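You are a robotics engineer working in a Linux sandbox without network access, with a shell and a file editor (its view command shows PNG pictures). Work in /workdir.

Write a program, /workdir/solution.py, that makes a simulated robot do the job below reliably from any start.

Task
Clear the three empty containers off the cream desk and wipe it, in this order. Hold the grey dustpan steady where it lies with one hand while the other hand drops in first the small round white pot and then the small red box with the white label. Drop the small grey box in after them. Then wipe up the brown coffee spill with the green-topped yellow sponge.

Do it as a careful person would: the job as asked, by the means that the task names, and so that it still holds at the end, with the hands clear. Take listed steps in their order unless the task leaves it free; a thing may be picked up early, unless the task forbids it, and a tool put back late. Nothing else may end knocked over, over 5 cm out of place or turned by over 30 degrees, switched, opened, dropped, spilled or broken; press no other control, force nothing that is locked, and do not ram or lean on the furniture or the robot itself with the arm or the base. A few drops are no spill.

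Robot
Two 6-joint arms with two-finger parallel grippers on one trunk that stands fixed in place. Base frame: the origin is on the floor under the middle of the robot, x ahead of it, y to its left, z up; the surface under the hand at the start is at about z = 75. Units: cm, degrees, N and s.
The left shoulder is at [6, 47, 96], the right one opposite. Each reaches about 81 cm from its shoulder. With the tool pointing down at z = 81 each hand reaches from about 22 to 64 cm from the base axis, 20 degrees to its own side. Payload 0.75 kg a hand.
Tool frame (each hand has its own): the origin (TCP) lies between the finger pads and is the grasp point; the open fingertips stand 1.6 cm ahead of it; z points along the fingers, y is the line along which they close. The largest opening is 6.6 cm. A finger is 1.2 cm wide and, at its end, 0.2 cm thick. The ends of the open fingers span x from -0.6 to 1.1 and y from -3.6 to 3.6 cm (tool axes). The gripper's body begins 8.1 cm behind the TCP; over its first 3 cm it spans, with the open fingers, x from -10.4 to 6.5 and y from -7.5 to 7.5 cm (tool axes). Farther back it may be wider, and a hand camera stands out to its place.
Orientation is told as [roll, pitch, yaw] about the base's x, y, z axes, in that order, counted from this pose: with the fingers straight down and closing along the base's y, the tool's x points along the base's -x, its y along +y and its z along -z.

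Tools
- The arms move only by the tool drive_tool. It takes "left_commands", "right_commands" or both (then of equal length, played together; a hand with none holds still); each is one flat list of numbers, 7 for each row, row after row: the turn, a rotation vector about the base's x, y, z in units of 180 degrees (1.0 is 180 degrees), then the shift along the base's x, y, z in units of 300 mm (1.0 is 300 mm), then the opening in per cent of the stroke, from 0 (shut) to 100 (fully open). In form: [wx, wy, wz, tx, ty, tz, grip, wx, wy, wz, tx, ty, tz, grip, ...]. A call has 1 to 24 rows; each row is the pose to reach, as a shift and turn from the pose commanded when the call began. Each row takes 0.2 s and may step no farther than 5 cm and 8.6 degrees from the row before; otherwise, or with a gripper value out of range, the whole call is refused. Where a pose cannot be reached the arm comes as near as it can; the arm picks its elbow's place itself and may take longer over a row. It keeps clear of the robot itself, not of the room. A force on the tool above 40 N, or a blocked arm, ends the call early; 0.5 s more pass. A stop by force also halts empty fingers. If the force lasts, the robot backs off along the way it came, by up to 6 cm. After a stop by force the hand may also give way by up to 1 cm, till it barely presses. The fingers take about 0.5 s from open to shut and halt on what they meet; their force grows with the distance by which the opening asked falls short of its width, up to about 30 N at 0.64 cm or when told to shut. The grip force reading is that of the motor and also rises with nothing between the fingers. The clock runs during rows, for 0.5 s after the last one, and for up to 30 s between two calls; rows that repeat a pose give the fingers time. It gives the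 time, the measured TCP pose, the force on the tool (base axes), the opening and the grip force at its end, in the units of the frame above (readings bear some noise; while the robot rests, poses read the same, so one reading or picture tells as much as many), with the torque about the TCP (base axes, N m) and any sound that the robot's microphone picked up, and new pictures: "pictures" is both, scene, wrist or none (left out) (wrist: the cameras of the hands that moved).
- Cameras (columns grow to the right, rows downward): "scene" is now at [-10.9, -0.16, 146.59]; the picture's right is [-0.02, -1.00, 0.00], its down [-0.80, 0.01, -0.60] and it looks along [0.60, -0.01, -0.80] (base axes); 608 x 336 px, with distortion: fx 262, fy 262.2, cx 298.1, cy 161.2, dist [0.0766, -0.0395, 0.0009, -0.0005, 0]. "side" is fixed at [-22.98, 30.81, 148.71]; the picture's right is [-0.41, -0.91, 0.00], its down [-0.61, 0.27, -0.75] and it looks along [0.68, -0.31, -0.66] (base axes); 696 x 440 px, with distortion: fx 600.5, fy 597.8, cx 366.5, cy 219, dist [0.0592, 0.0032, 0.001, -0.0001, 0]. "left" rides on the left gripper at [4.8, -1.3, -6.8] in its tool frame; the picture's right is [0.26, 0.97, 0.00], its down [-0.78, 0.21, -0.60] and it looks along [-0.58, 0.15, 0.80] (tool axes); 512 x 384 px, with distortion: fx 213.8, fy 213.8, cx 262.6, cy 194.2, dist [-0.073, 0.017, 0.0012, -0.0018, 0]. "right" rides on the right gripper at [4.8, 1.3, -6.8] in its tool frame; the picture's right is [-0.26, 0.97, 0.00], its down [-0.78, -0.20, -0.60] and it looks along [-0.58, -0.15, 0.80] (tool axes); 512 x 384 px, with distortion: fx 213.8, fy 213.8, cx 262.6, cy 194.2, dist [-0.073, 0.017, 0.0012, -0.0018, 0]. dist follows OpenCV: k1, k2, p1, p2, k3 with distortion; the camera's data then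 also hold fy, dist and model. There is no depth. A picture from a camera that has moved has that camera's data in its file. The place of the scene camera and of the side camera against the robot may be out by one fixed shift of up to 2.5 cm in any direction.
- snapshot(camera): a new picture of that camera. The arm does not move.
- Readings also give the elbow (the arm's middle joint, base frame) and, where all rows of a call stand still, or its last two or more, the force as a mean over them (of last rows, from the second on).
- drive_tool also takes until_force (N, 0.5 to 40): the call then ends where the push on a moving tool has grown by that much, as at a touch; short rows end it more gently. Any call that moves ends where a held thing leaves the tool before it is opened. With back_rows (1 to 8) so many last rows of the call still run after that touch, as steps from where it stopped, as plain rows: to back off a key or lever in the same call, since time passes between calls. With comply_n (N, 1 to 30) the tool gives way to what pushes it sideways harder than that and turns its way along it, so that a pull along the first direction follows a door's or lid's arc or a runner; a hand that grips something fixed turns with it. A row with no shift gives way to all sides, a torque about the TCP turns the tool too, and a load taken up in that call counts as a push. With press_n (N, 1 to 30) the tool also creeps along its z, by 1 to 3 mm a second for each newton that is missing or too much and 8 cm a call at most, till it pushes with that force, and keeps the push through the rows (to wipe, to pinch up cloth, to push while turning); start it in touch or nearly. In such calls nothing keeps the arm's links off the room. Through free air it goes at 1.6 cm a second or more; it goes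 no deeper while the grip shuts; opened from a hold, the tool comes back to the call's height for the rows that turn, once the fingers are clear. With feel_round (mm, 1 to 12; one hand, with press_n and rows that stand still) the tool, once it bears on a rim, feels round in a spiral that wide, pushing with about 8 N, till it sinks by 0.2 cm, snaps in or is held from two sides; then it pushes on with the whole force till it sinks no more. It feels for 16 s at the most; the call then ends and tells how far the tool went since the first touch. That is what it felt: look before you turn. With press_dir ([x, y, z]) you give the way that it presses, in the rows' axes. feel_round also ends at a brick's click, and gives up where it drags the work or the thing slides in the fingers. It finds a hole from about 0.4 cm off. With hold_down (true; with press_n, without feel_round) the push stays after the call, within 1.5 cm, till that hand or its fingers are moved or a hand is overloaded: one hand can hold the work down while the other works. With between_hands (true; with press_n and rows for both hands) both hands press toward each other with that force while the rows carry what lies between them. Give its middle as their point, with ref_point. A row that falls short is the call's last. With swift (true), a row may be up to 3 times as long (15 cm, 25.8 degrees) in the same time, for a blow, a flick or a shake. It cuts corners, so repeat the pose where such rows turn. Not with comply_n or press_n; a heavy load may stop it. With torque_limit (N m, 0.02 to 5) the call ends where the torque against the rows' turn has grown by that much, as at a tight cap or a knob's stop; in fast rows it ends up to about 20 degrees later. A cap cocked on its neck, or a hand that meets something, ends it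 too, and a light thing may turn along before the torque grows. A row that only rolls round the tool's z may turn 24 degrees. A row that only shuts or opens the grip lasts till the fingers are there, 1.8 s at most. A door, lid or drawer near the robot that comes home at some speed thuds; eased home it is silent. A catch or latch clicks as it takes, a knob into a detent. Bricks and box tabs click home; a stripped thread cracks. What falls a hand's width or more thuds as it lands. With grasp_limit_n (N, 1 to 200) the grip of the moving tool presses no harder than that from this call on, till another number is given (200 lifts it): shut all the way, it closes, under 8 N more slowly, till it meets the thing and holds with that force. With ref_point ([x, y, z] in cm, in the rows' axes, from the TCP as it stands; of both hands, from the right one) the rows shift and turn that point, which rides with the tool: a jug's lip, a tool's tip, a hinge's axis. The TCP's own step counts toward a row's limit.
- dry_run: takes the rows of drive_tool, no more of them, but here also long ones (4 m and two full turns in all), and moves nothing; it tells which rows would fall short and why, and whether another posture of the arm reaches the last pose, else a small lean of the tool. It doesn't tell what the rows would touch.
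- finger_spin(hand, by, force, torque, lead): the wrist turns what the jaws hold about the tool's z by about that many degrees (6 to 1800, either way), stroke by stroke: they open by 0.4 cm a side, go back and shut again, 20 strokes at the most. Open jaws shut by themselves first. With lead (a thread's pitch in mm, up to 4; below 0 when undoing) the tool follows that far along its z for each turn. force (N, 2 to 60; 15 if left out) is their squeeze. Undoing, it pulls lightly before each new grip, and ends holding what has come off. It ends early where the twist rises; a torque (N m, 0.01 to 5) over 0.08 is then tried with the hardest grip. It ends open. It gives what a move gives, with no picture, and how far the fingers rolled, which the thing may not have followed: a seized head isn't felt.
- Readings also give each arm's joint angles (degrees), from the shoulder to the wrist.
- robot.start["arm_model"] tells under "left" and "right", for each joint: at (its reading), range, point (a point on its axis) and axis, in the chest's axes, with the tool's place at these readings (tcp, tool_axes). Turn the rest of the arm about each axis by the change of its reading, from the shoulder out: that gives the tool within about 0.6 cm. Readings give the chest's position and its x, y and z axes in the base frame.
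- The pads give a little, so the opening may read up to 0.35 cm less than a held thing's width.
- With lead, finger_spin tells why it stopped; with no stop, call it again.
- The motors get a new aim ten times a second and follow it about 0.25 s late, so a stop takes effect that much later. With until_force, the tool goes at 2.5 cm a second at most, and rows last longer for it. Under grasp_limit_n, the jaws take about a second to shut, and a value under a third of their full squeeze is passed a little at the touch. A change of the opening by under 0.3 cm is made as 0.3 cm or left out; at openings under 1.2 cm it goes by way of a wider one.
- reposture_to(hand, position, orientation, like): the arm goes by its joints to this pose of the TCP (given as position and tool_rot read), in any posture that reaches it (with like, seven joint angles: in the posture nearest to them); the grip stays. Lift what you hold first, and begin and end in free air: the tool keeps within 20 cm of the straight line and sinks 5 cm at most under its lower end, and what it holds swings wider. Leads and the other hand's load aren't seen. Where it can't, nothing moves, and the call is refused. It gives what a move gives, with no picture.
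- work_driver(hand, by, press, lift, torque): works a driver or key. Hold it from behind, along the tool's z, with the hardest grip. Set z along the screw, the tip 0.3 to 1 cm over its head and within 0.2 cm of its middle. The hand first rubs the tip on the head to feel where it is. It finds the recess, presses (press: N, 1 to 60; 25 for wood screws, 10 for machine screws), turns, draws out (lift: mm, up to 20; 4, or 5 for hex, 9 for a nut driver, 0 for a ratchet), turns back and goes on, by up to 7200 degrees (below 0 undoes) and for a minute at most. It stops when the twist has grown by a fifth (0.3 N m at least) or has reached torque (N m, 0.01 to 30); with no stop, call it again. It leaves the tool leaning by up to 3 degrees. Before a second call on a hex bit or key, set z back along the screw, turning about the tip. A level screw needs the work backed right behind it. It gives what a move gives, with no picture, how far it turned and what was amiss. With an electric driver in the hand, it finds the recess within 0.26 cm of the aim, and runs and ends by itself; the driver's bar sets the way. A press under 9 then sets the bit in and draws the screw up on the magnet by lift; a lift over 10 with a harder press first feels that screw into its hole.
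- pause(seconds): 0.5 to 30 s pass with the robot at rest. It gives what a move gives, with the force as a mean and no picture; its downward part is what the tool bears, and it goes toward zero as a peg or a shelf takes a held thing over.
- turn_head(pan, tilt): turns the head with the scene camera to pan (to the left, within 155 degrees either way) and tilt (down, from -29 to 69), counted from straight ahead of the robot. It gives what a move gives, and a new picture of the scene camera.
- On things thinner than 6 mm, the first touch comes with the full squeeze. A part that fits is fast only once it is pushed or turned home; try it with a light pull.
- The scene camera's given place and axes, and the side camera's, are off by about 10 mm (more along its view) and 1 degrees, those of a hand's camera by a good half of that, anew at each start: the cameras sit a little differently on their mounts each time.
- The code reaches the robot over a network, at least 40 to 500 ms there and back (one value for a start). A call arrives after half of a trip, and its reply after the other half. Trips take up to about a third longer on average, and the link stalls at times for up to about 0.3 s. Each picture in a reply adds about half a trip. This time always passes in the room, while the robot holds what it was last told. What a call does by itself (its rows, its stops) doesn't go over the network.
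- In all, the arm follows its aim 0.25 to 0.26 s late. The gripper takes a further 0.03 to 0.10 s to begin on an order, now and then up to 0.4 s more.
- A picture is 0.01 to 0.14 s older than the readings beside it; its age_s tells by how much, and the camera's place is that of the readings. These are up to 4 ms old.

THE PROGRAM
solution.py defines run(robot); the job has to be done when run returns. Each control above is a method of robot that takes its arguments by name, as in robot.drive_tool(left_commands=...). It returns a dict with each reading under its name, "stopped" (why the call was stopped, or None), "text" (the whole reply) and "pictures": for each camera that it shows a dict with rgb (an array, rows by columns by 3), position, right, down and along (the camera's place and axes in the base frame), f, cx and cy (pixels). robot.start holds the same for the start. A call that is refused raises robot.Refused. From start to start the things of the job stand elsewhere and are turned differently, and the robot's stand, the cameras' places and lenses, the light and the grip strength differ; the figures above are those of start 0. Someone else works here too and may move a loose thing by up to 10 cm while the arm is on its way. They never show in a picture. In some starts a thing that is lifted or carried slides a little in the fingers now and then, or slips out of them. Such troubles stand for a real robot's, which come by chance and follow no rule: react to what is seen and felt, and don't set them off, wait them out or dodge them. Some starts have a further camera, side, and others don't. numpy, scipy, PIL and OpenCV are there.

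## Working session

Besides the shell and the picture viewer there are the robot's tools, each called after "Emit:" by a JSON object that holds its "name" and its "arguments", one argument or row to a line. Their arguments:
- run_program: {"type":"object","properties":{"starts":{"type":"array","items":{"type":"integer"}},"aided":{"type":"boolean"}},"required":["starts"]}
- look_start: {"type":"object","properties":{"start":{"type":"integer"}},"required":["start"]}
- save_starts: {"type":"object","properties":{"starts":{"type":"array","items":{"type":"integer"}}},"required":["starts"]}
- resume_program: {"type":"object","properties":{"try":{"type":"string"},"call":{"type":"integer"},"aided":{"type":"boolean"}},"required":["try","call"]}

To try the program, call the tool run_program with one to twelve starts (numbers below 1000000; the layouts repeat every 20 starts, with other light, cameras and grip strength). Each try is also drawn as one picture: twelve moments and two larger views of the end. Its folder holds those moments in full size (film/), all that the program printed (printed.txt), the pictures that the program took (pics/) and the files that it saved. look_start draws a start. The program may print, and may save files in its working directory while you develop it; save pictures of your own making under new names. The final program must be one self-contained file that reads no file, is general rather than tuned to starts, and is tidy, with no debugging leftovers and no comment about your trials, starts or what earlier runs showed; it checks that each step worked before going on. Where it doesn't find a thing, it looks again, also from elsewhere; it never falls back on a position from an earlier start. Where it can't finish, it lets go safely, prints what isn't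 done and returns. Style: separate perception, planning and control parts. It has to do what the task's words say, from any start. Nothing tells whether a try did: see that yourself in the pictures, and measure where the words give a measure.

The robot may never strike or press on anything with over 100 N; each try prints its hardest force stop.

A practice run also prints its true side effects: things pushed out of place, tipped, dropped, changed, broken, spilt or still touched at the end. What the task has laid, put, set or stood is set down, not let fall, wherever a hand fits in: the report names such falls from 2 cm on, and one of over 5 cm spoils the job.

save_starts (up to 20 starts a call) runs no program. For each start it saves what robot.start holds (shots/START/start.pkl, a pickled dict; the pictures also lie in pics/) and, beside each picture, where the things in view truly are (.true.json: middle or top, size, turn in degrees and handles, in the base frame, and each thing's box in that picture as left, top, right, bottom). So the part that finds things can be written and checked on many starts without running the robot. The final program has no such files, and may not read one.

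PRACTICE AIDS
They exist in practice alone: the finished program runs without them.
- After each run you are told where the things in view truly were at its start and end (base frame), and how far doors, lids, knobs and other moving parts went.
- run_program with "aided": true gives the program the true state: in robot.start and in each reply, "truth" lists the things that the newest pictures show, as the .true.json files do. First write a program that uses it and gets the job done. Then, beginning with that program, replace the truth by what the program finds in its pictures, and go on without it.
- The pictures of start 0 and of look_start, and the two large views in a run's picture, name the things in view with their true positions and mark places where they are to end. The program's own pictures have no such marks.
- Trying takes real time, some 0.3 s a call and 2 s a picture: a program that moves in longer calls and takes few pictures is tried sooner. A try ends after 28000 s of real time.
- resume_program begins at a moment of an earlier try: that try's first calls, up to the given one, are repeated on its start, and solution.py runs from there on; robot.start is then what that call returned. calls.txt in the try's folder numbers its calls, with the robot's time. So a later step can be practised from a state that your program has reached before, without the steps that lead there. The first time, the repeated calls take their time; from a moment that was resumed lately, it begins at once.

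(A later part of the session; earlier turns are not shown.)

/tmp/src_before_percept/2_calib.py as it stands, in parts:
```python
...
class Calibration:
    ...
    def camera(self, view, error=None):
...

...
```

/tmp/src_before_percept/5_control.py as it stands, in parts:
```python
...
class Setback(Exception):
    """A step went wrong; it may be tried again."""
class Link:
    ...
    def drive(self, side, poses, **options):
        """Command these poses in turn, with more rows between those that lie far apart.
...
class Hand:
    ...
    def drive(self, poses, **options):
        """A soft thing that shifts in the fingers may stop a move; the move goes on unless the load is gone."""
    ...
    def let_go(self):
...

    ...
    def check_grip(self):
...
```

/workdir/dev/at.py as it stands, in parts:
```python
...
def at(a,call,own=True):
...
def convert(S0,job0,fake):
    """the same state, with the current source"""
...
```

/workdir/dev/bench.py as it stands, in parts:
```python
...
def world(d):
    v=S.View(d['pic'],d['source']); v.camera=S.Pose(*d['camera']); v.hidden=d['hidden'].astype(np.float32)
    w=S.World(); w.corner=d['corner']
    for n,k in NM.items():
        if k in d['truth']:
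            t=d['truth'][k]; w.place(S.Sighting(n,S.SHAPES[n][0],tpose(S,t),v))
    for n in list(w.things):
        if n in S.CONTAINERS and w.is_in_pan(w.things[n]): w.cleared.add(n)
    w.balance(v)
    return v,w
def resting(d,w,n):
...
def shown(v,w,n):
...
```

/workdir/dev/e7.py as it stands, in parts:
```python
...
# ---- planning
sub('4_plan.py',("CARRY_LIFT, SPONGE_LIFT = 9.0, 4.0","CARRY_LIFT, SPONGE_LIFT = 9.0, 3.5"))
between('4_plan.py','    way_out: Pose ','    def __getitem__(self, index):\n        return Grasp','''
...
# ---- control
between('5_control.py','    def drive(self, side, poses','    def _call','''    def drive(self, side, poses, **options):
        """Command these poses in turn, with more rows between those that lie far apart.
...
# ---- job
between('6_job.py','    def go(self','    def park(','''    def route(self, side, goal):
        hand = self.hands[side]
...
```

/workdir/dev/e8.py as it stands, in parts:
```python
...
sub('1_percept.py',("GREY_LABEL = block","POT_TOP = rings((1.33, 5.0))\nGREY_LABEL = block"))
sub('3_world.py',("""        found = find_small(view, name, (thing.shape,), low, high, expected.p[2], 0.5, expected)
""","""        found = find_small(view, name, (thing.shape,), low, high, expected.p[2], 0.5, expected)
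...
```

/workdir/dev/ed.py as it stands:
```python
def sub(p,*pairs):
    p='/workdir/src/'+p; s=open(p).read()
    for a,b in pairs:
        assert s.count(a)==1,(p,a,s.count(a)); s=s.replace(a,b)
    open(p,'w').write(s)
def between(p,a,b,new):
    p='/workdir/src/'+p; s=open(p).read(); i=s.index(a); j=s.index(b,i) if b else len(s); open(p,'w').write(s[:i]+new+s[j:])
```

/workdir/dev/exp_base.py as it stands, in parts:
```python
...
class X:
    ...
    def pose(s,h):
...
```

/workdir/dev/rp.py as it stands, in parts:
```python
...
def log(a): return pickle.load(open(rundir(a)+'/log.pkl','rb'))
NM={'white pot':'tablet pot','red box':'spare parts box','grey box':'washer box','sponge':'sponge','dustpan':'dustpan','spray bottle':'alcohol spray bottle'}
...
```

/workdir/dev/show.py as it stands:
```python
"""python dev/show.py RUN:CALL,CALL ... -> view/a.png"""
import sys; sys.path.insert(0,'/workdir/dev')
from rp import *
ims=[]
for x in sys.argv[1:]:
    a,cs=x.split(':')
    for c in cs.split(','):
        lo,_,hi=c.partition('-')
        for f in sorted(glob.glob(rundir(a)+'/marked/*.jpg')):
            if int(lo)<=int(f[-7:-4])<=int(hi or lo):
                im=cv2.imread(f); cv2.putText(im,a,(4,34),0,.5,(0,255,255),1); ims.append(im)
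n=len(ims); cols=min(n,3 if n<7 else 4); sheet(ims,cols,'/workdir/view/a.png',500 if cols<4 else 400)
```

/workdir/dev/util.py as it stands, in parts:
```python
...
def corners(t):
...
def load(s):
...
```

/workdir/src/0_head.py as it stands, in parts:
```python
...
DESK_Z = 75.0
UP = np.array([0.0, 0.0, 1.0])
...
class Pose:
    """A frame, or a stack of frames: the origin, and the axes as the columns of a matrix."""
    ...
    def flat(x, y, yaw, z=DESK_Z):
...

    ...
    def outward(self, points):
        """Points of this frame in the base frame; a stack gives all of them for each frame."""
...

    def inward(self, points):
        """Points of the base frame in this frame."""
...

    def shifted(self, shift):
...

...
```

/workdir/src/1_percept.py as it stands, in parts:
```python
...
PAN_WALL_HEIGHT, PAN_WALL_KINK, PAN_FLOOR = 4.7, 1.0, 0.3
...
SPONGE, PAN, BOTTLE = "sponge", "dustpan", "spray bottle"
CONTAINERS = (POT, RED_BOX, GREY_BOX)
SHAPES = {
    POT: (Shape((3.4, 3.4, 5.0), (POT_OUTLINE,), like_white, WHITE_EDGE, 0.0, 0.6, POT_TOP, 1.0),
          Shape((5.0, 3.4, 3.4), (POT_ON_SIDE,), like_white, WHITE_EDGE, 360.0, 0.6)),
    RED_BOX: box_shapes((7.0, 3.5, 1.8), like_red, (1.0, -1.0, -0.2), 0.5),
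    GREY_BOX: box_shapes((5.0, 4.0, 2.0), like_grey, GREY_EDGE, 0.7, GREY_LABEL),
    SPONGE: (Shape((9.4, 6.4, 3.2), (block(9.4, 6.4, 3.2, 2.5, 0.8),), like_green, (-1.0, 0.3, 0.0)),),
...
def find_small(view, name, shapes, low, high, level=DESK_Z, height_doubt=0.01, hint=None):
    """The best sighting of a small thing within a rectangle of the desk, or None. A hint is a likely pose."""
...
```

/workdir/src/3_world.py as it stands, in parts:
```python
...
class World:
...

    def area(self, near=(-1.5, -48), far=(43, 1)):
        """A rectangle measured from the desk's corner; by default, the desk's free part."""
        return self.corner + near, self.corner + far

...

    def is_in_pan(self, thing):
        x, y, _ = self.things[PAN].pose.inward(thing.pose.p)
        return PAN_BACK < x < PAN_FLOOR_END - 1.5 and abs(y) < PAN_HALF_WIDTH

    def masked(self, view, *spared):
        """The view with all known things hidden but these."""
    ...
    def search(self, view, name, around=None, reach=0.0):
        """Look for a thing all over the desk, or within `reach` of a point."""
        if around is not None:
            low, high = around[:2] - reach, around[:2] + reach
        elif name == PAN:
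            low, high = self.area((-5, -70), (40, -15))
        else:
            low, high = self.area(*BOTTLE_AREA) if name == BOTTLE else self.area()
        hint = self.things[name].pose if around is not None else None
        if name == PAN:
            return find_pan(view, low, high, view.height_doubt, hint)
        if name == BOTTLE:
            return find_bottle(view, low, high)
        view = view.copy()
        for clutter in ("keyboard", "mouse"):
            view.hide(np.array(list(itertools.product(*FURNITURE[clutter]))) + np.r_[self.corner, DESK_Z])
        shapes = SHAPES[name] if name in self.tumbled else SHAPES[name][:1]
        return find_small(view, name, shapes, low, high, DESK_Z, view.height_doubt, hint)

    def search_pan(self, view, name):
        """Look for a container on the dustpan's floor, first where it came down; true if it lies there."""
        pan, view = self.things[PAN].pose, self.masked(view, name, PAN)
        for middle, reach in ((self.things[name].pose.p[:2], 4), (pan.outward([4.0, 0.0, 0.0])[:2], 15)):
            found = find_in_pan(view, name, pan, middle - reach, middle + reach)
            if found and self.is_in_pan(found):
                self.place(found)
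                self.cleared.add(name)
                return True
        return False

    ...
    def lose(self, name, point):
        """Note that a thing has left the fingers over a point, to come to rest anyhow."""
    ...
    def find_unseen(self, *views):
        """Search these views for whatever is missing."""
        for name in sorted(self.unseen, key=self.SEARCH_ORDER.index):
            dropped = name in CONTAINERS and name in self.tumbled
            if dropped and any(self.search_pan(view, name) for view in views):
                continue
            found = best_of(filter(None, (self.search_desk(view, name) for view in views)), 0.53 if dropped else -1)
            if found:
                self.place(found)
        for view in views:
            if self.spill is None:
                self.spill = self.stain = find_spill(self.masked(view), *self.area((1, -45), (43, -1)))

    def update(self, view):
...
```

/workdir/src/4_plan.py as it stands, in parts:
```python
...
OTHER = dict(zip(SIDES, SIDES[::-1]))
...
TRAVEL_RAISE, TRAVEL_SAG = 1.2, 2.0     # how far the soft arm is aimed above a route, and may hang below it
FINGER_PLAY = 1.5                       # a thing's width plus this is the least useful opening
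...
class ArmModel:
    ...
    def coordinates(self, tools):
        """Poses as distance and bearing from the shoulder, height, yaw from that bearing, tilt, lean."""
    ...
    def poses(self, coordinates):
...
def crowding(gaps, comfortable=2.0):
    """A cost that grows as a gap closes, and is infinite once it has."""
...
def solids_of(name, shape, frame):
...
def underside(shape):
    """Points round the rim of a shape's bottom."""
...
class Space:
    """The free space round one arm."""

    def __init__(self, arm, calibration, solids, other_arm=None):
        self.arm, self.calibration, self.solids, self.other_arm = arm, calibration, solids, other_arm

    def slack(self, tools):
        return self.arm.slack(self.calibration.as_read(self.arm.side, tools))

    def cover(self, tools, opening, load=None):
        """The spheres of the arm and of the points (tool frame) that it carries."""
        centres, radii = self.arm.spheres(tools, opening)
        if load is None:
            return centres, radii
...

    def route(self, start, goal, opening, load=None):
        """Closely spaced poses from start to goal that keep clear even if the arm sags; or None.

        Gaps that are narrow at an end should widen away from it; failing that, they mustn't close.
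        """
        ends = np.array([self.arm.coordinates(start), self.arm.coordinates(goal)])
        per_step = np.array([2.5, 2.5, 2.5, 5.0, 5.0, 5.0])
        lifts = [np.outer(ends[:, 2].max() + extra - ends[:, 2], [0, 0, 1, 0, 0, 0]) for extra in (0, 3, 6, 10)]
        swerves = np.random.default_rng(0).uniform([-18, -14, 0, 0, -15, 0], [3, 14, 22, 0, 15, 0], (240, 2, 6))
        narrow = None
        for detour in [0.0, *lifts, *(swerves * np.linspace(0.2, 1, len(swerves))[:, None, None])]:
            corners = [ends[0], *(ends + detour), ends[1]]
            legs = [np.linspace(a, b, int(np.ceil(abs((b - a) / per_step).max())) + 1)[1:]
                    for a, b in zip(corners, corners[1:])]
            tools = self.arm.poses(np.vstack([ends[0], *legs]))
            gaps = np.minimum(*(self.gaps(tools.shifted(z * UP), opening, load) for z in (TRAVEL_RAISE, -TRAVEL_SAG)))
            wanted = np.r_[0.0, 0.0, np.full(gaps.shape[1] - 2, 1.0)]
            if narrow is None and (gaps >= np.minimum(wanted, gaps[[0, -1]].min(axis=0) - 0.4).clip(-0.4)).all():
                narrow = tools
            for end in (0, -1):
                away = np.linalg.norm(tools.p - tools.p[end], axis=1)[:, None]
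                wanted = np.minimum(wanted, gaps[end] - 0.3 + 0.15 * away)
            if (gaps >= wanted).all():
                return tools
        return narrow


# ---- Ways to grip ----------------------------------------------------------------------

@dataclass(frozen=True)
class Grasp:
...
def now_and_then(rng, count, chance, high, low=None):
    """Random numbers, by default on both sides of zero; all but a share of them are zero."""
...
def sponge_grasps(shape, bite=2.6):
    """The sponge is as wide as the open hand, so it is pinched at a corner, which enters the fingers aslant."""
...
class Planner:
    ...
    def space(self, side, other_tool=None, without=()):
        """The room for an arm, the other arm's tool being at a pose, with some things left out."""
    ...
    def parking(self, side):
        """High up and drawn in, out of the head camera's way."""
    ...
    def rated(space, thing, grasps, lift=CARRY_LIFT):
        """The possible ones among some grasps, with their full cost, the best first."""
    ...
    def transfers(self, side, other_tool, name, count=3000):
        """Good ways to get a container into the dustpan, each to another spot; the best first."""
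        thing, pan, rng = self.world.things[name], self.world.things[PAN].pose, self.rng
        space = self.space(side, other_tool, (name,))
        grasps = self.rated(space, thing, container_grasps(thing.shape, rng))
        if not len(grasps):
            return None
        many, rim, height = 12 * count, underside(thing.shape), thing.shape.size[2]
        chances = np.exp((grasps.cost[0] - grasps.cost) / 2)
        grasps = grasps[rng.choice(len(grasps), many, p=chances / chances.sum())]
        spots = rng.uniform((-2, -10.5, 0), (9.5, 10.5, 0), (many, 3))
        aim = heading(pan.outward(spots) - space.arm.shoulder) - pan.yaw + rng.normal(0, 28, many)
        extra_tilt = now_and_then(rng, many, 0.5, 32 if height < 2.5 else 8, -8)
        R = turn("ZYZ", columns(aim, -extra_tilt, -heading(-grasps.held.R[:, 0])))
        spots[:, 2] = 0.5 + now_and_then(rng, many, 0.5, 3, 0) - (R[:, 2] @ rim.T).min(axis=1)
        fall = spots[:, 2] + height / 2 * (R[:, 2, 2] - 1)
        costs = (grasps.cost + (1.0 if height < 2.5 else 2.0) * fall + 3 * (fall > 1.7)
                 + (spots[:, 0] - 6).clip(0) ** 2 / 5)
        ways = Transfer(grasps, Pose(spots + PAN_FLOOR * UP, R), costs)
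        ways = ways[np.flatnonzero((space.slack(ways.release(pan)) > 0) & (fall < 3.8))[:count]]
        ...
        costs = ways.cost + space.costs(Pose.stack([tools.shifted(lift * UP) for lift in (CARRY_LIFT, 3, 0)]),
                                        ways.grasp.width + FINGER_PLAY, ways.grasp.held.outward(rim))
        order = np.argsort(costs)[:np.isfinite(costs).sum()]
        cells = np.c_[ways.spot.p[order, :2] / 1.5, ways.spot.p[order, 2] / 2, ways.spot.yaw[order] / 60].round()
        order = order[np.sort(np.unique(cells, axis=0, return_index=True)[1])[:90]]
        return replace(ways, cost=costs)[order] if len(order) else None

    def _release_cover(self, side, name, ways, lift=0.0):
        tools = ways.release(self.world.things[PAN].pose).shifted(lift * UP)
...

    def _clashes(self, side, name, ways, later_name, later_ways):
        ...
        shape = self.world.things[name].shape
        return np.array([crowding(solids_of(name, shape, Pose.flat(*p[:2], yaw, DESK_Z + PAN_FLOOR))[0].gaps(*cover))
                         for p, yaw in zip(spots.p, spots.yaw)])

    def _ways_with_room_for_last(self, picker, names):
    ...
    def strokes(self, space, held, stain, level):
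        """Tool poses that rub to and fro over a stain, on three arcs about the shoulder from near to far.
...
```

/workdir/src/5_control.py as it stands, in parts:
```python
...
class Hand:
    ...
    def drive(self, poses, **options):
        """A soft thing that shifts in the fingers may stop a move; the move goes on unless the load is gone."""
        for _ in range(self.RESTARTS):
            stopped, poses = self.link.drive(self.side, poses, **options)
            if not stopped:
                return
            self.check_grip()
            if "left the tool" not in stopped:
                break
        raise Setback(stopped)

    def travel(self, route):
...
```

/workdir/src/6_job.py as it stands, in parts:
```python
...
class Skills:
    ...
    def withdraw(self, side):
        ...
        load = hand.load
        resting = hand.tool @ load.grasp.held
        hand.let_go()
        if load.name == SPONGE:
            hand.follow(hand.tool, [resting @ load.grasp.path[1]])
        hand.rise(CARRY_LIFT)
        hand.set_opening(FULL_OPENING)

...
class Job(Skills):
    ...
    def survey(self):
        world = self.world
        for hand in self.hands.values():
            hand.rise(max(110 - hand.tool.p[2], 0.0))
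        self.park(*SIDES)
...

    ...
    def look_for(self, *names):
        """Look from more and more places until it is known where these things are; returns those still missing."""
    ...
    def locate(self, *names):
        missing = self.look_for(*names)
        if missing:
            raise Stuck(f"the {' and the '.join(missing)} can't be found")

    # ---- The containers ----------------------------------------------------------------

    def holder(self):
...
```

```bash
cd /workdir && export OMP_NUM_THREADS=1 OPENBLAS_NUM_THREADS=1 && cat dev/t_plan.py; python - <<'EOF'
import sys; sys.path.insert(0,'dev')
from ed import *
between('4_plan.py','    def route(self, start, goal','\n\n# ---- Ways to grip','''    def _way_through(self, corners, opening, load):
        """Closely spaced poses through corners (arm coordinates), and by how much they lack room and spare room.

        The arm may sag. Gaps that are narrow at an end mustn't close, and should widen away from it.
        """
        legs = [np.linspace(a, b, int(np.ceil(abs((b - a) / self.ROUTE_STEP).max())) + 1)[1:]
                for a, b in zip(corners, corners[1:])]
        tools = self.arm.poses(np.vstack([corners[0], *legs]))
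        gaps = np.minimum(*(self.gaps(tools.shifted(z * UP), opening, load) for z in (TRAVEL_RAISE, -TRAVEL_SAG)))
        wanted = np.r_[0.0, 0.0, np.full(gaps.shape[1] - 2, 1.0)]
        needed = np.minimum(wanted, gaps[[0, -1]].min(axis=0) - 0.4).clip(-0.4)
        for end in (0, -1):
            away = np.linalg.norm(tools.p - tools.p[end], axis=1)[:, None]
            wanted = np.minimum(wanted, gaps[end] - 0.3 + 0.15 * away)
        return tools, (needed - gaps).clip(0).sum(), (wanted - gaps).clip(0).sum()

    def route(self, start, goal, opening, load=None):
        """Poses from start to goal, or None. Tries the direct way, then higher ones, then varies the best so far."""
        ends, rng = np.array([self.arm.coordinates(start), self.arm.coordinates(goal)]), np.random.default_rng(0)
        lifts = [np.outer(ends[:, 2].max() + extra - ends[:, 2], [0, 0, 1, 0, 0, 0]) for extra in (0, 3, 6, 10)]
        swerves = rng.uniform(*self.DETOUR_LIMITS, (60, 2, 6)) * np.linspace(0.2, 1, 60)[:, None, None]
        detours, best, least_lack, narrow = [np.zeros((2, 6)), *lifts, *swerves], None, np.inf, None
        for k in range(500):
            change = np.ptp(self.DETOUR_LIMITS, axis=0) * now_and_then(rng, (2, 6), 0.4, 0.25)
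            detour = detours[k] if k < len(detours) else np.clip(best + change, *self.DETOUR_LIMITS)
            tools, lack, lack_to_spare = self._way_through([ends[0], *(ends + detour), ends[1]], opening, load)
            if lack_to_spare == 0:
                return tools
            if lack_to_spare < least_lack:
                best, least_lack = detour, lack_to_spare
                narrow = tools if lack == 0 else narrow
            elif lack == 0 and narrow is None:
                narrow = tools
        return narrow
''')
sub('4_plan.py',('''    """The free space round one arm."""
''','''    """The free space round one arm."""

    ROUTE_STEP = np.array([2.5, 2.5, 2.5, 5.0, 5.0, 5.0])                   # these are in the arm's coordinates
    DETOUR_LIMITS = np.array([(-18, -25, 0, -30, -15, -8), (5, 25, 25, 30, 15, 8)])
'''))
EOF
cat > /tmp/a.py <<'EOF'
import sys; sys.path.insert(0,'/workdir/dev')
from at import *
np.set_printoptions(precision=1,suppress=True,linewidth=170)
S,job=convert(*at('19.48',140))
th=job.world.things[S.SPONGE]
for side in S.SIDES:
    sp=job.planner.space(side,job.planner.parking(S.OTHER[side]),(S.SPONGE,))
    for g in job.planner.rated(sp,th,S.sponge_grasps(th.shape),S.SPONGE_LIFT):
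        n=[0]; o=S.Space._way_through
        def w(*a): n[0]+=1; r=o(*a); n[1:]=r[1:]; return r
        S.Space._way_through=w; t=time.time(); r=job.route(side,th.pose@g.path[0]); S.Space._way_through=o
        print(side,round(g.cost,1),len(job.planner.strokes(sp,g.held,job.world.spill,75)),sp.arm.coordinates(th.pose@g.path[0]),r and len(r),n,round(time.time()-t,1))
EOF
python /tmp/a.py
```

```text
import sys,time; sys.path.insert(0,'/workdir/dev')
from t_scene import *
for f in ('2_calib','3_world','4_plan'): exec(open(f'/workdir/src/{f}.py').read())
def setup(s):
    d,T=load(s); A=alltruth(T); o=offs(T)
    arms={h:ArmModel(h,d) for h in SIDES}; cal=Calibration({h:arms[h].shoulder for h in SIDES}); w=World()
    w.corner=o+[24.5,35.4]
    for n in NM: w.place(Sighting(n,SHAPES[n][0],truthpose(A[NM[n]]),None))
    w.place(Sighting(BOTTLE,SHAPES[BOTTLE][0],Pose.flat(*(o+[40.2,44]),0),None))
    w.spill=np.array([[*(o+[36.9,26.8]+[3*np.cos(a),3*np.sin(a)]),75] for a in np.arange(0,6.3,.3)])
    return w,Planner(arms,cal,w)
def desc(P,h,pose): return np.round(P.arms[h].coordinates(pose)[[0,3,4,5]]).astype(int)
def rl(r): return '!!!NOROUTE' if r is None else len(r)
def one(s):
    w,P=setup(s); holding=None; pan=w.things[PAN].pose; cur={h:P.parking(h) for h in SIDES}; out=f'{s}'
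    for i,n in enumerate(CONTAINERS):
        t0=time.time()
        if i==2: cur[OTHER[k]]=P.parking(OTHER[k])
        pl=P.with_pan_held(CONTAINERS[i:2],holding) if i<2 else P.with_either_hand(n)
        if pl is None and holding and i<2: out+=' regrip'; pl=P.with_pan_held(CONTAINERS[i:2])
        if pl is None: out+=f'\n   {n} !!!NO WAY'; continue
        k=pl.picker; h=OTHER[k]
        if i==2 and k!=k0: cur[h]=P.parking(h)
        k0=k
        if pl.hold is not None:
            ht=pan@pl.hold.path[-1]; holding=(h,ht)
            out+=f' hold {h} {desc(P,h,ht)} x{pl.hold.path[-1].p[0]:.0f} c{pl.hold.cost:.1f} total {pl.cost:.0f} {"LATE" if pl.hold_late else ""} r{rl(P.space(h,P.parking(k)).route(P.parking(h),pan@pl.hold.path[0],6.6))}'
            cur[h]=P.parking(h) if pl.hold_late else ht
        g=pl.transfer.grasp; th=w.things[n]; path=th.pose@g.path; rel=pl.transfer.release(pan)
        r1=P.space(k,cur[h]).route(cur[k],path[0],6.6); r2=P.space(k,cur[h],(n,)).route(path[-1].shifted(9*UP),rel.shifted(9*UP),4,g.held.outward(underside(th.shape)))
        pp=pan@pl.transfer.spot; cur[k]=rel.shifted(9*UP)
        out+=f'\n   {n[:3]} {k[0]} c{g.cost:.1f}+{pl.transfer.cost-g.cost:.1f} {desc(P,k,path[-1])} op{g.opening:.1f} -> {desc(P,k,rel)} {pl.transfer.spot.p.round(1)} {rl(r1)} {rl(r2)} t{time.time()-t0:.0f}'
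        w.place(replace(th,pose=Pose.flat(*pp.p[:2],pp.yaw,75.3))); w.cleared.add(n)
        if pl.hold_late: holding=None
    hh,g=P.sponge_plan() or (None,None)
    if g is None: return out+' !!!NO SPONGE'
    sp=w.things[SPONGE]; path=sp.pose@g.path
    L=P.strokes(P.space(hh,P.parking(OTHER[hh]),(SPONGE,)),g.held,w.spill,74.6)
    r2=P.space(hh,P.parking(OTHER[hh]),(SPONGE,)).route(path[-1].shifted(SPONGE_LIFT*UP),L[0].shifted(SPONGE_LIFT*UP),2,g.held.outward(underside(sp.shape)))
    return out+f" | spo {hh} c{g.cost:.1f} {desc(P,hh,path[-1])} {rl(P.space(hh,P.parking(OTHER[hh])).route(cur[hh],path[0],6.6))} n{len(L)} {rl(r2)} z{r2 and round(r2.p[:,2].max()-path[-1].p[2],1)}"
if __name__=='__main__':
    from multiprocessing import Pool
    with Pool(2) as p:
        for o in p.imap(one,[int(a) for a in sys.argv[1:]] or sorted(int(x) for x in os.listdir('shots'))): print(o)
left 1.6 52 [ 49.1 -31.3  85.  -69.3  -0.    0. ] 26 [33, np.float64(0.0), np.float64(0.0)] 0.2
left 2.0 51 [ 46.2 -41.4  85.   30.8  -0.    0. ] 20 [33, np.float64(0.0), np.float64(0.0)] 0.2
left 4.5 50 [ 49.  -31.   85.  -69.6   8.    0. ] 26 [33, np.float64(0.0), np.float64(0.0)] 0.2
left 8.9 52 [ 57.8 -44.3  85.  123.7  -0.    0. ] 26 [1, np.float64(0.0), np.float64(0.0)] 0.0
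left 10.7 50 [ 57.9 -44.5  85.  123.9   8.    0. ] 26 [1, np.float64(0.0), np.float64(0.0)] 0.0
```

```bash
cd /workdir && export OMP_NUM_THREADS=1 OPENBLAS_NUM_THREADS=1 && cat > dev/t_scores.py <<'EOF'
import sys; sys.path.insert(0,'/workdir/dev')
from bench import *
def one(f):
    R=[]
    for d in pickle.load(open(f,'rb')):
        if d['corner'] is None: continue
        v,w=world(d)
        for n in S.CONTAINERS:
            if not resting(d,w,n) or shown(v,w,n)<0.95: continue
            th=w.things[n]; dist=np.linalg.norm(v.camera.inward(th.middle))
            if v.source!='scene' and dist>36: continue
            w.tumbled={n}; s=w.search(w.masked(v,n),n,th.pose.p+[1,1,0],6)
            R.append((n,v.source=='scene',s.score if s else 0,bool(s) and s.shape.size==th.shape.size))
    return R
if __name__=='__main__':
    from multiprocessing import Pool
    with Pool(2) as p: R=sum(p.map(one,sorted(glob.glob('/workdir/data/19*.pkl')),1),[])
    for k in sorted({r[:2] for r in R}):
        X=np.array([r[2:] for r in R if r[:2]==k],float); print(k,len(X),np.percentile(X[:,0],[0,3,10,25,50,90]).round(2),'right shape',X[:,1].mean().round(2))
EOF
time python dev/t_scores.py; python dev/show.py 19.14:116-135
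```

```text
('grey box', False) 58 [0.56 0.71 0.77 0.83 0.9  1.01] right shape 1.0
('grey box', True) 53 [0.69 0.7  0.72 0.8  0.83 0.92] right shape 0.92
('red box', False) 29 [0.64 0.66 0.71 0.77 0.89 0.97] right shape 1.0
('red box', True) 73 [0.6  0.61 0.68 0.72 0.76 0.86] right shape 0.96
('white pot', False) 58 [0.5  0.52 0.57 0.63 0.69 0.79] right shape 0.74
('white pot', True) 43 [0.77 0.78 0.79 0.8  0.82 0.83] right shape 0.93
real	0m54.350s
user	1m43.068s
sys	0m0.323s
```

View /workdir/view/a.png

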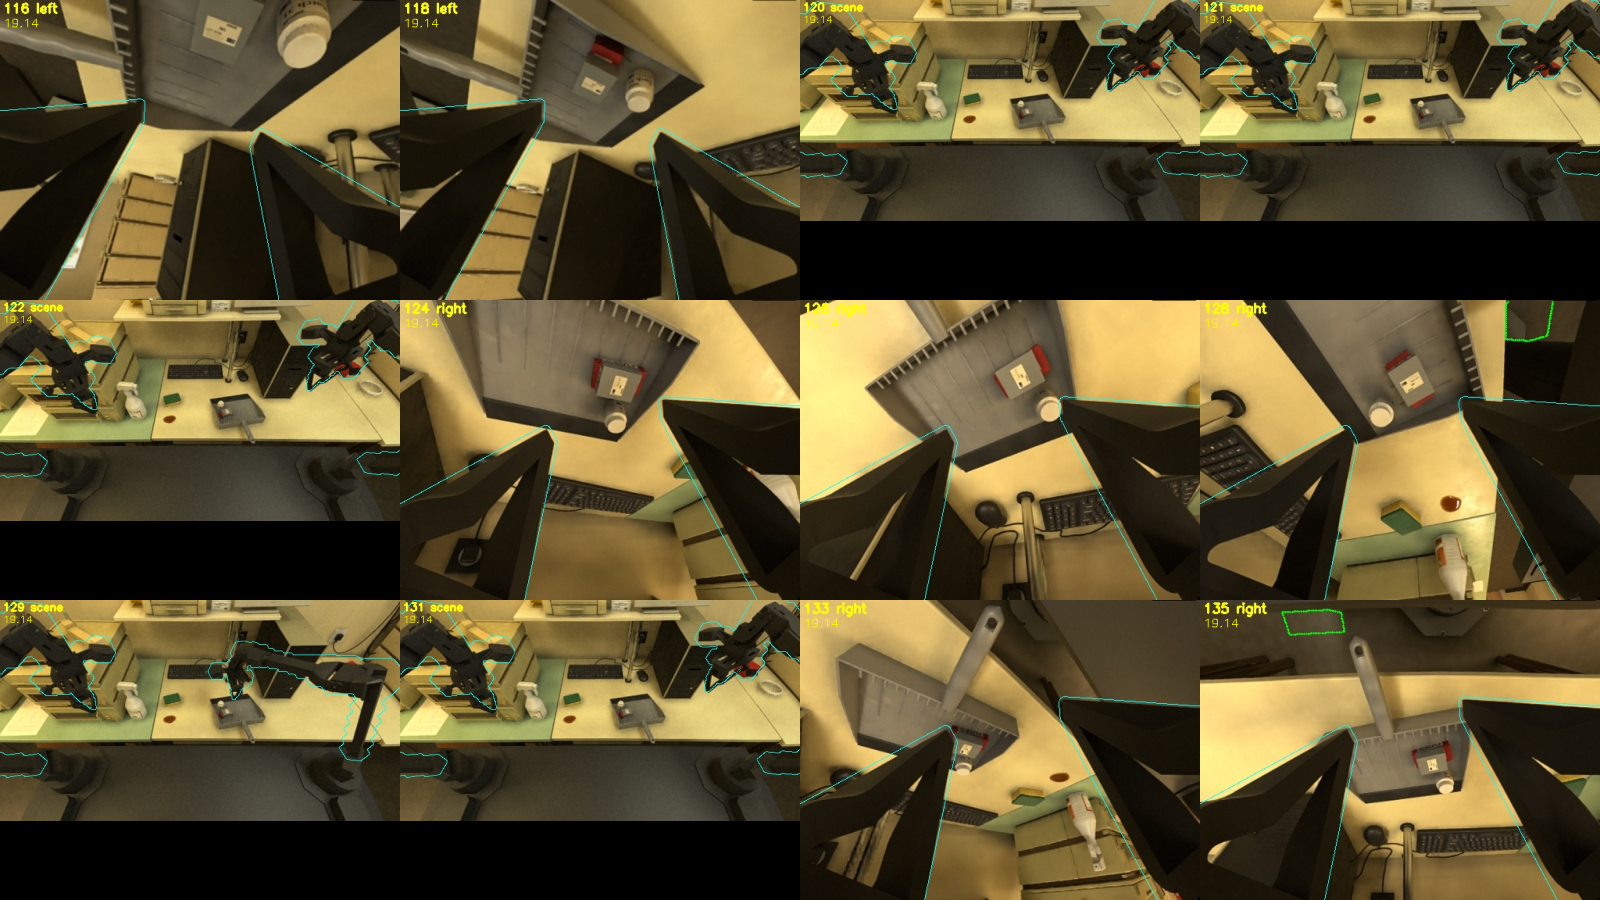

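```bash
cd /workdir && export OMP_NUM_THREADS=1 OPENBLAS_NUM_THREADS=1 && cat > dev/events.py <<'EOF'
"""python dev/events.py RUNNO...: things that moved with no hand near; stops"""
import sys; sys.path.insert(0,'/workdir/dev')
from rp import *
for no in sys.argv[1:]:
  for d in sorted(glob.glob(f'/workdir/runs/{int(no):03d}_*')):
    if not os.path.exists(d+'/log.pkl'): continue
    L=pickle.load(open(d+'/log.pkl','rb')); last={}; out=[]; near={}
    for i,(m,k,r) in enumerate(L):
        for n,(j,c) in last.items():
            for s in('left','right'):
                if s+'_position' in r and np.linalg.norm(np.array(r[s+'_position'])-c)<(16 if n=='dustpan' else 5.5): near[n]=True
        if r.get('stopped'): out.append(f'[{i}] STOP {r["stopped"][11:60]}')
        for t in r.get('truth',[]):
            n=t['name']
            if n not in NM.values() or t['centre'][2]>108: continue
            c=np.array(t['centre'])
            if n in last and not near.get(n) and np.linalg.norm(c-last[n][1])>0.8 and last[n][1][2]<80 or n in last and n.startswith('alc') and np.linalg.norm(c-last[n][1])>0.3: out.append(f'[{last[n][0]}-{i}] {n} moved {np.round(c-last[n][1],1)}')
            last[n]=(i,c); near[n]=any(np.linalg.norm(np.array(r.get(s+'_position',[0,0,0]))-c)<8 for s in('left','right'))
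    print(os.path.basename(d),*out)
EOF
python dev/events.py 11 12 15 19
```

```text
011_start0
012_start1 [182-183] sponge moved [-0.7 -0.5 -0.1]
012_start3
012_start6 [115] STOP row 6 (left hand): the held thing left the tool;  [171] STOP row 4 (left hand): the held thing left the tool;  [179] STOP row 1 (left hand): the held thing left the tool;  [180] STOP row 3 (left hand): the held thing left the tool; 
012_start8
015_start21
015_start23
015_start24 [141] STOP row 11 (left hand): the held thing left the tool; [142] STOP row 3 (left hand): the held thing left the tool;  [143] STOP row 3 (left hand): the held thing left the tool;  [144] STOP row 3 (left hand): the held thing left the tool;  [145] STOP row 2 (left hand): the held thing left the tool;  [146] STOP row 2 (left hand): the held thing left the tool; 
015_start25
015_start26 [105] STOP row 6 (left hand): the held thing left the tool;  [160] STOP row 21 (left hand): the held thing left the tool; [161] STOP row 3 (left hand): the held thing left the tool;  [162] STOP row 4 (left hand): the held thing left the tool;  [163] STOP row 3 (left hand): the held thing left the tool;  [164] STOP row 2 (left hand): the held thing left the tool;  [165] STOP row 3 (left hand): the held thing left the tool; 
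015_start27
015_start28
015_start29 [136] STOP row 24 (left hand): the held thing left the tool; [137] STOP row 3 (left hand): the held thing left the tool;  [138] STOP row 5 (left hand): the held thing left the tool;  [139] STOP row 3 (left hand): the force on the tool passed i
015_start30 [51] STOP row 6 (right hand): the held thing left the tool; [158] STOP row 16 (left hand): the held thing left the tool; [159] STOP row 3 (left hand): the held thing left the tool;  [160] STOP row 4 (left hand): the force on the tool passed i
015_start31
015_start32 [139] STOP row 18 (left hand): the held thing left the tool; [140] STOP row 4 (left hand): the held thing left the tool;  [141] STOP row 6 (left hand): the force on the tool passed i
015_start33
019_start14
019_start15
019_start16
019_start17
019_start18
019_start19
019_start44
019_start45
019_start46 [63] STOP row 3 (left hand): the force on the tool passed i
019_start47
019_start48
019_start51
```

```bash
cd /workdir && export OMP_NUM_THREADS=1 OPENBLAS_NUM_THREADS=1 && python - <<'EOF'
import sys; sys.path.insert(0,'dev')
from ed import *
sub('3_world.py',
('''        if around is not None:
            low, high = around[:2] - reach, around[:2] + reach
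        elif name == PAN:
            low, high = self.area((-5, -70), (40, -15))
''','''        if around is not None:
            limits = self.area((-5 if name == PAN else -1, -75), (45, 12))
            low, high = np.clip([around[:2] - reach, around[:2] + reach], *limits)
        elif name == PAN:
            low, high = self.area((-5, -70), (40, -15))
'''),
('near=(-1.5, -48)','near=(-1, -48)'),
('0.53 if dropped','0.6 if dropped'),
('''    def is_in_pan(self, thing):
        x, y, _ = self.things[PAN].pose.inward(thing.pose.p)
''','''    def is_in_pan(self, point):
        x, y, _ = self.things[PAN].pose.inward(point)
'''),
('self.is_in_pan(found)','self.is_in_pan(found.pose.p)'))
sub('4_plan.py',
('''                                        ways.grasp.width + FINGER_PLAY, ways.grasp.held.outward(rim))
''','''                                        ways.grasp.width + FINGER_PLAY, ways.grasp.held.outward(rim))
        for other in map(self.world.things.get, self.world.cleared):
            costs += self._stacking(solids_of(other.name, other.shape, other.pose)[0], name, ways)
'''),
('''    def _release_cover(self''','''    def _stacking(self, solid, name, ways):
        """For each way, the cost of letting a container fall on a solid."""
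        rims = (self.world.things[PAN].pose @ ways.spot).outward(underside(self.world.things[name].shape))
        rims[..., 2] = DESK_Z + 1.0
        return 12.0 * (solid.gaps(rims, np.full(rims.shape[1], 0.2)) < 0)

    def _release_cover(self'''),
('''        return np.array([crowding(solids_of(name, shape, Pose.flat(*p[:2], yaw, DESK_Z + PAN_FLOOR))[0].gaps(*cover))
                         for p, yaw in zip(spots.p, spots.yaw)])
''','''        solids = [solids_of(name, shape, Pose.flat(*p[:2], yaw, DESK_Z + PAN_FLOOR))[0]
                  for p, yaw in zip(spots.p, spots.yaw)]
        return np.array([crowding(solid.gaps(*cover)) + self._stacking(solid, later_name, later_ways)
                         for solid in solids])
'''))
sub('5_control.py',
('''        """A soft thing that shifts in the fingers may stop a move; the move goes on unless the load is gone."""
        for _ in range(self.RESTARTS):
            stopped, poses = self.link.drive(self.side, poses, **options)
            if not stopped:
                return
            self.check_grip()
            if "left the tool" not in stopped:
                break
        raise Setback(stopped)
''','''        """Drive on after a stop that may be harmless, unless the load is gone.

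        A soft thing that shifts in the fingers stops a move, and so may the friction of an outstretched arm.
        """
        force_stops = 0
        for _ in range(self.RESTARTS):
            stopped, poses = self.link.drive(self.side, poses, **options)
            if not stopped:
                return
            self.check_grip()
            force_stops += "left the tool" not in stopped
            if force_stops > 1:
                break
        raise Setback(stopped)
'''))
sub('6_job.py',
('''        resting = hand.tool @ load.grasp.held
        hand.let_go()
''','''        resting = hand.tool @ load.grasp.held
        if load.name in CONTAINERS and self.world.is_in_pan(resting.p):
            self.world.lose(load.name, resting.p)
        hand.let_go()
'''),
('''        world = self.world
        world.lose(name, spot)
''','''        world = self.world
'''),
('''        missing = self.look_for(*names)
        if missing:
''','''        missing = self.look_for(*names)
        if missing and not self.world.tumbled.issuperset(missing):
            self.world.tumbled.update(missing)
            missing = self.look_for(*names)
        if missing:
'''))
EOF
sed -i 's/w.is_in_pan(w.things\[n\])/w.is_in_pan(w.things[n].pose.p)/' dev/*.py
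cat > dev/t_shape.py <<'EOF'
import sys; sys.path.insert(0,'/workdir/dev')
from bench import *
def one(f):
    R=[]
    for d in pickle.load(open(f,'rb')):
        if d['corner'] is None: continue
        v,w=world(d)
        for n in (S.POT,):
            if not resting(d,w,n) or shown(v,w,n)<0.95: continue
            th=w.things[n]; dist=np.linalg.norm(v.camera.inward(th.middle))
            if v.source!='scene' and dist>36: continue
            m=w.masked(v,n); p=th.pose.p[:2]
            ss=[S.find_small(m,n,(sh,),p-5,p+5,75,v.height_doubt) for sh in S.SHAPES[n]]
            R.append((dist,*[s.score if s else 0 for s in ss],float(d['run']),d['call']))
    return R
if __name__=='__main__':
    from multiprocessing import Pool
    with Pool(2) as p: R=np.array(sum(p.map(one,sorted(glob.glob('/workdir/data/19*.pkl')),1),[]))
    np.set_printoptions(precision=2,suppress=True,linewidth=170)
    for a,b in((0,15),(15,21),(21,36),(36,200)):
        X=R[(R[:,0]>a)&(R[:,0]<b)]; print(a,b,len(X),'upright',np.percentile(X[:,1],[0,10,50,90]),'ratio',np.percentile(X[:,1]/X[:,2].clip(.3),[0,10,25,50,90]))
EOF
python dev/t_shape.py
```

```text
0 15 8 upright [0.   0.   0.53 0.58] ratio [0.   0.   0.53 0.88 1.08]
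15 21 13 upright [0.54 0.57 0.68 0.71] ratio [0.78 0.88 0.9  1.03 1.12]
21 36 37 upright [0.48 0.54 0.69 0.81] ratio [0.8  0.89 0.99 1.04 1.14]
36 200 43 upright [0.77 0.79 0.82 0.83] ratio [0.91 0.95 0.96 0.97 1.02]
```

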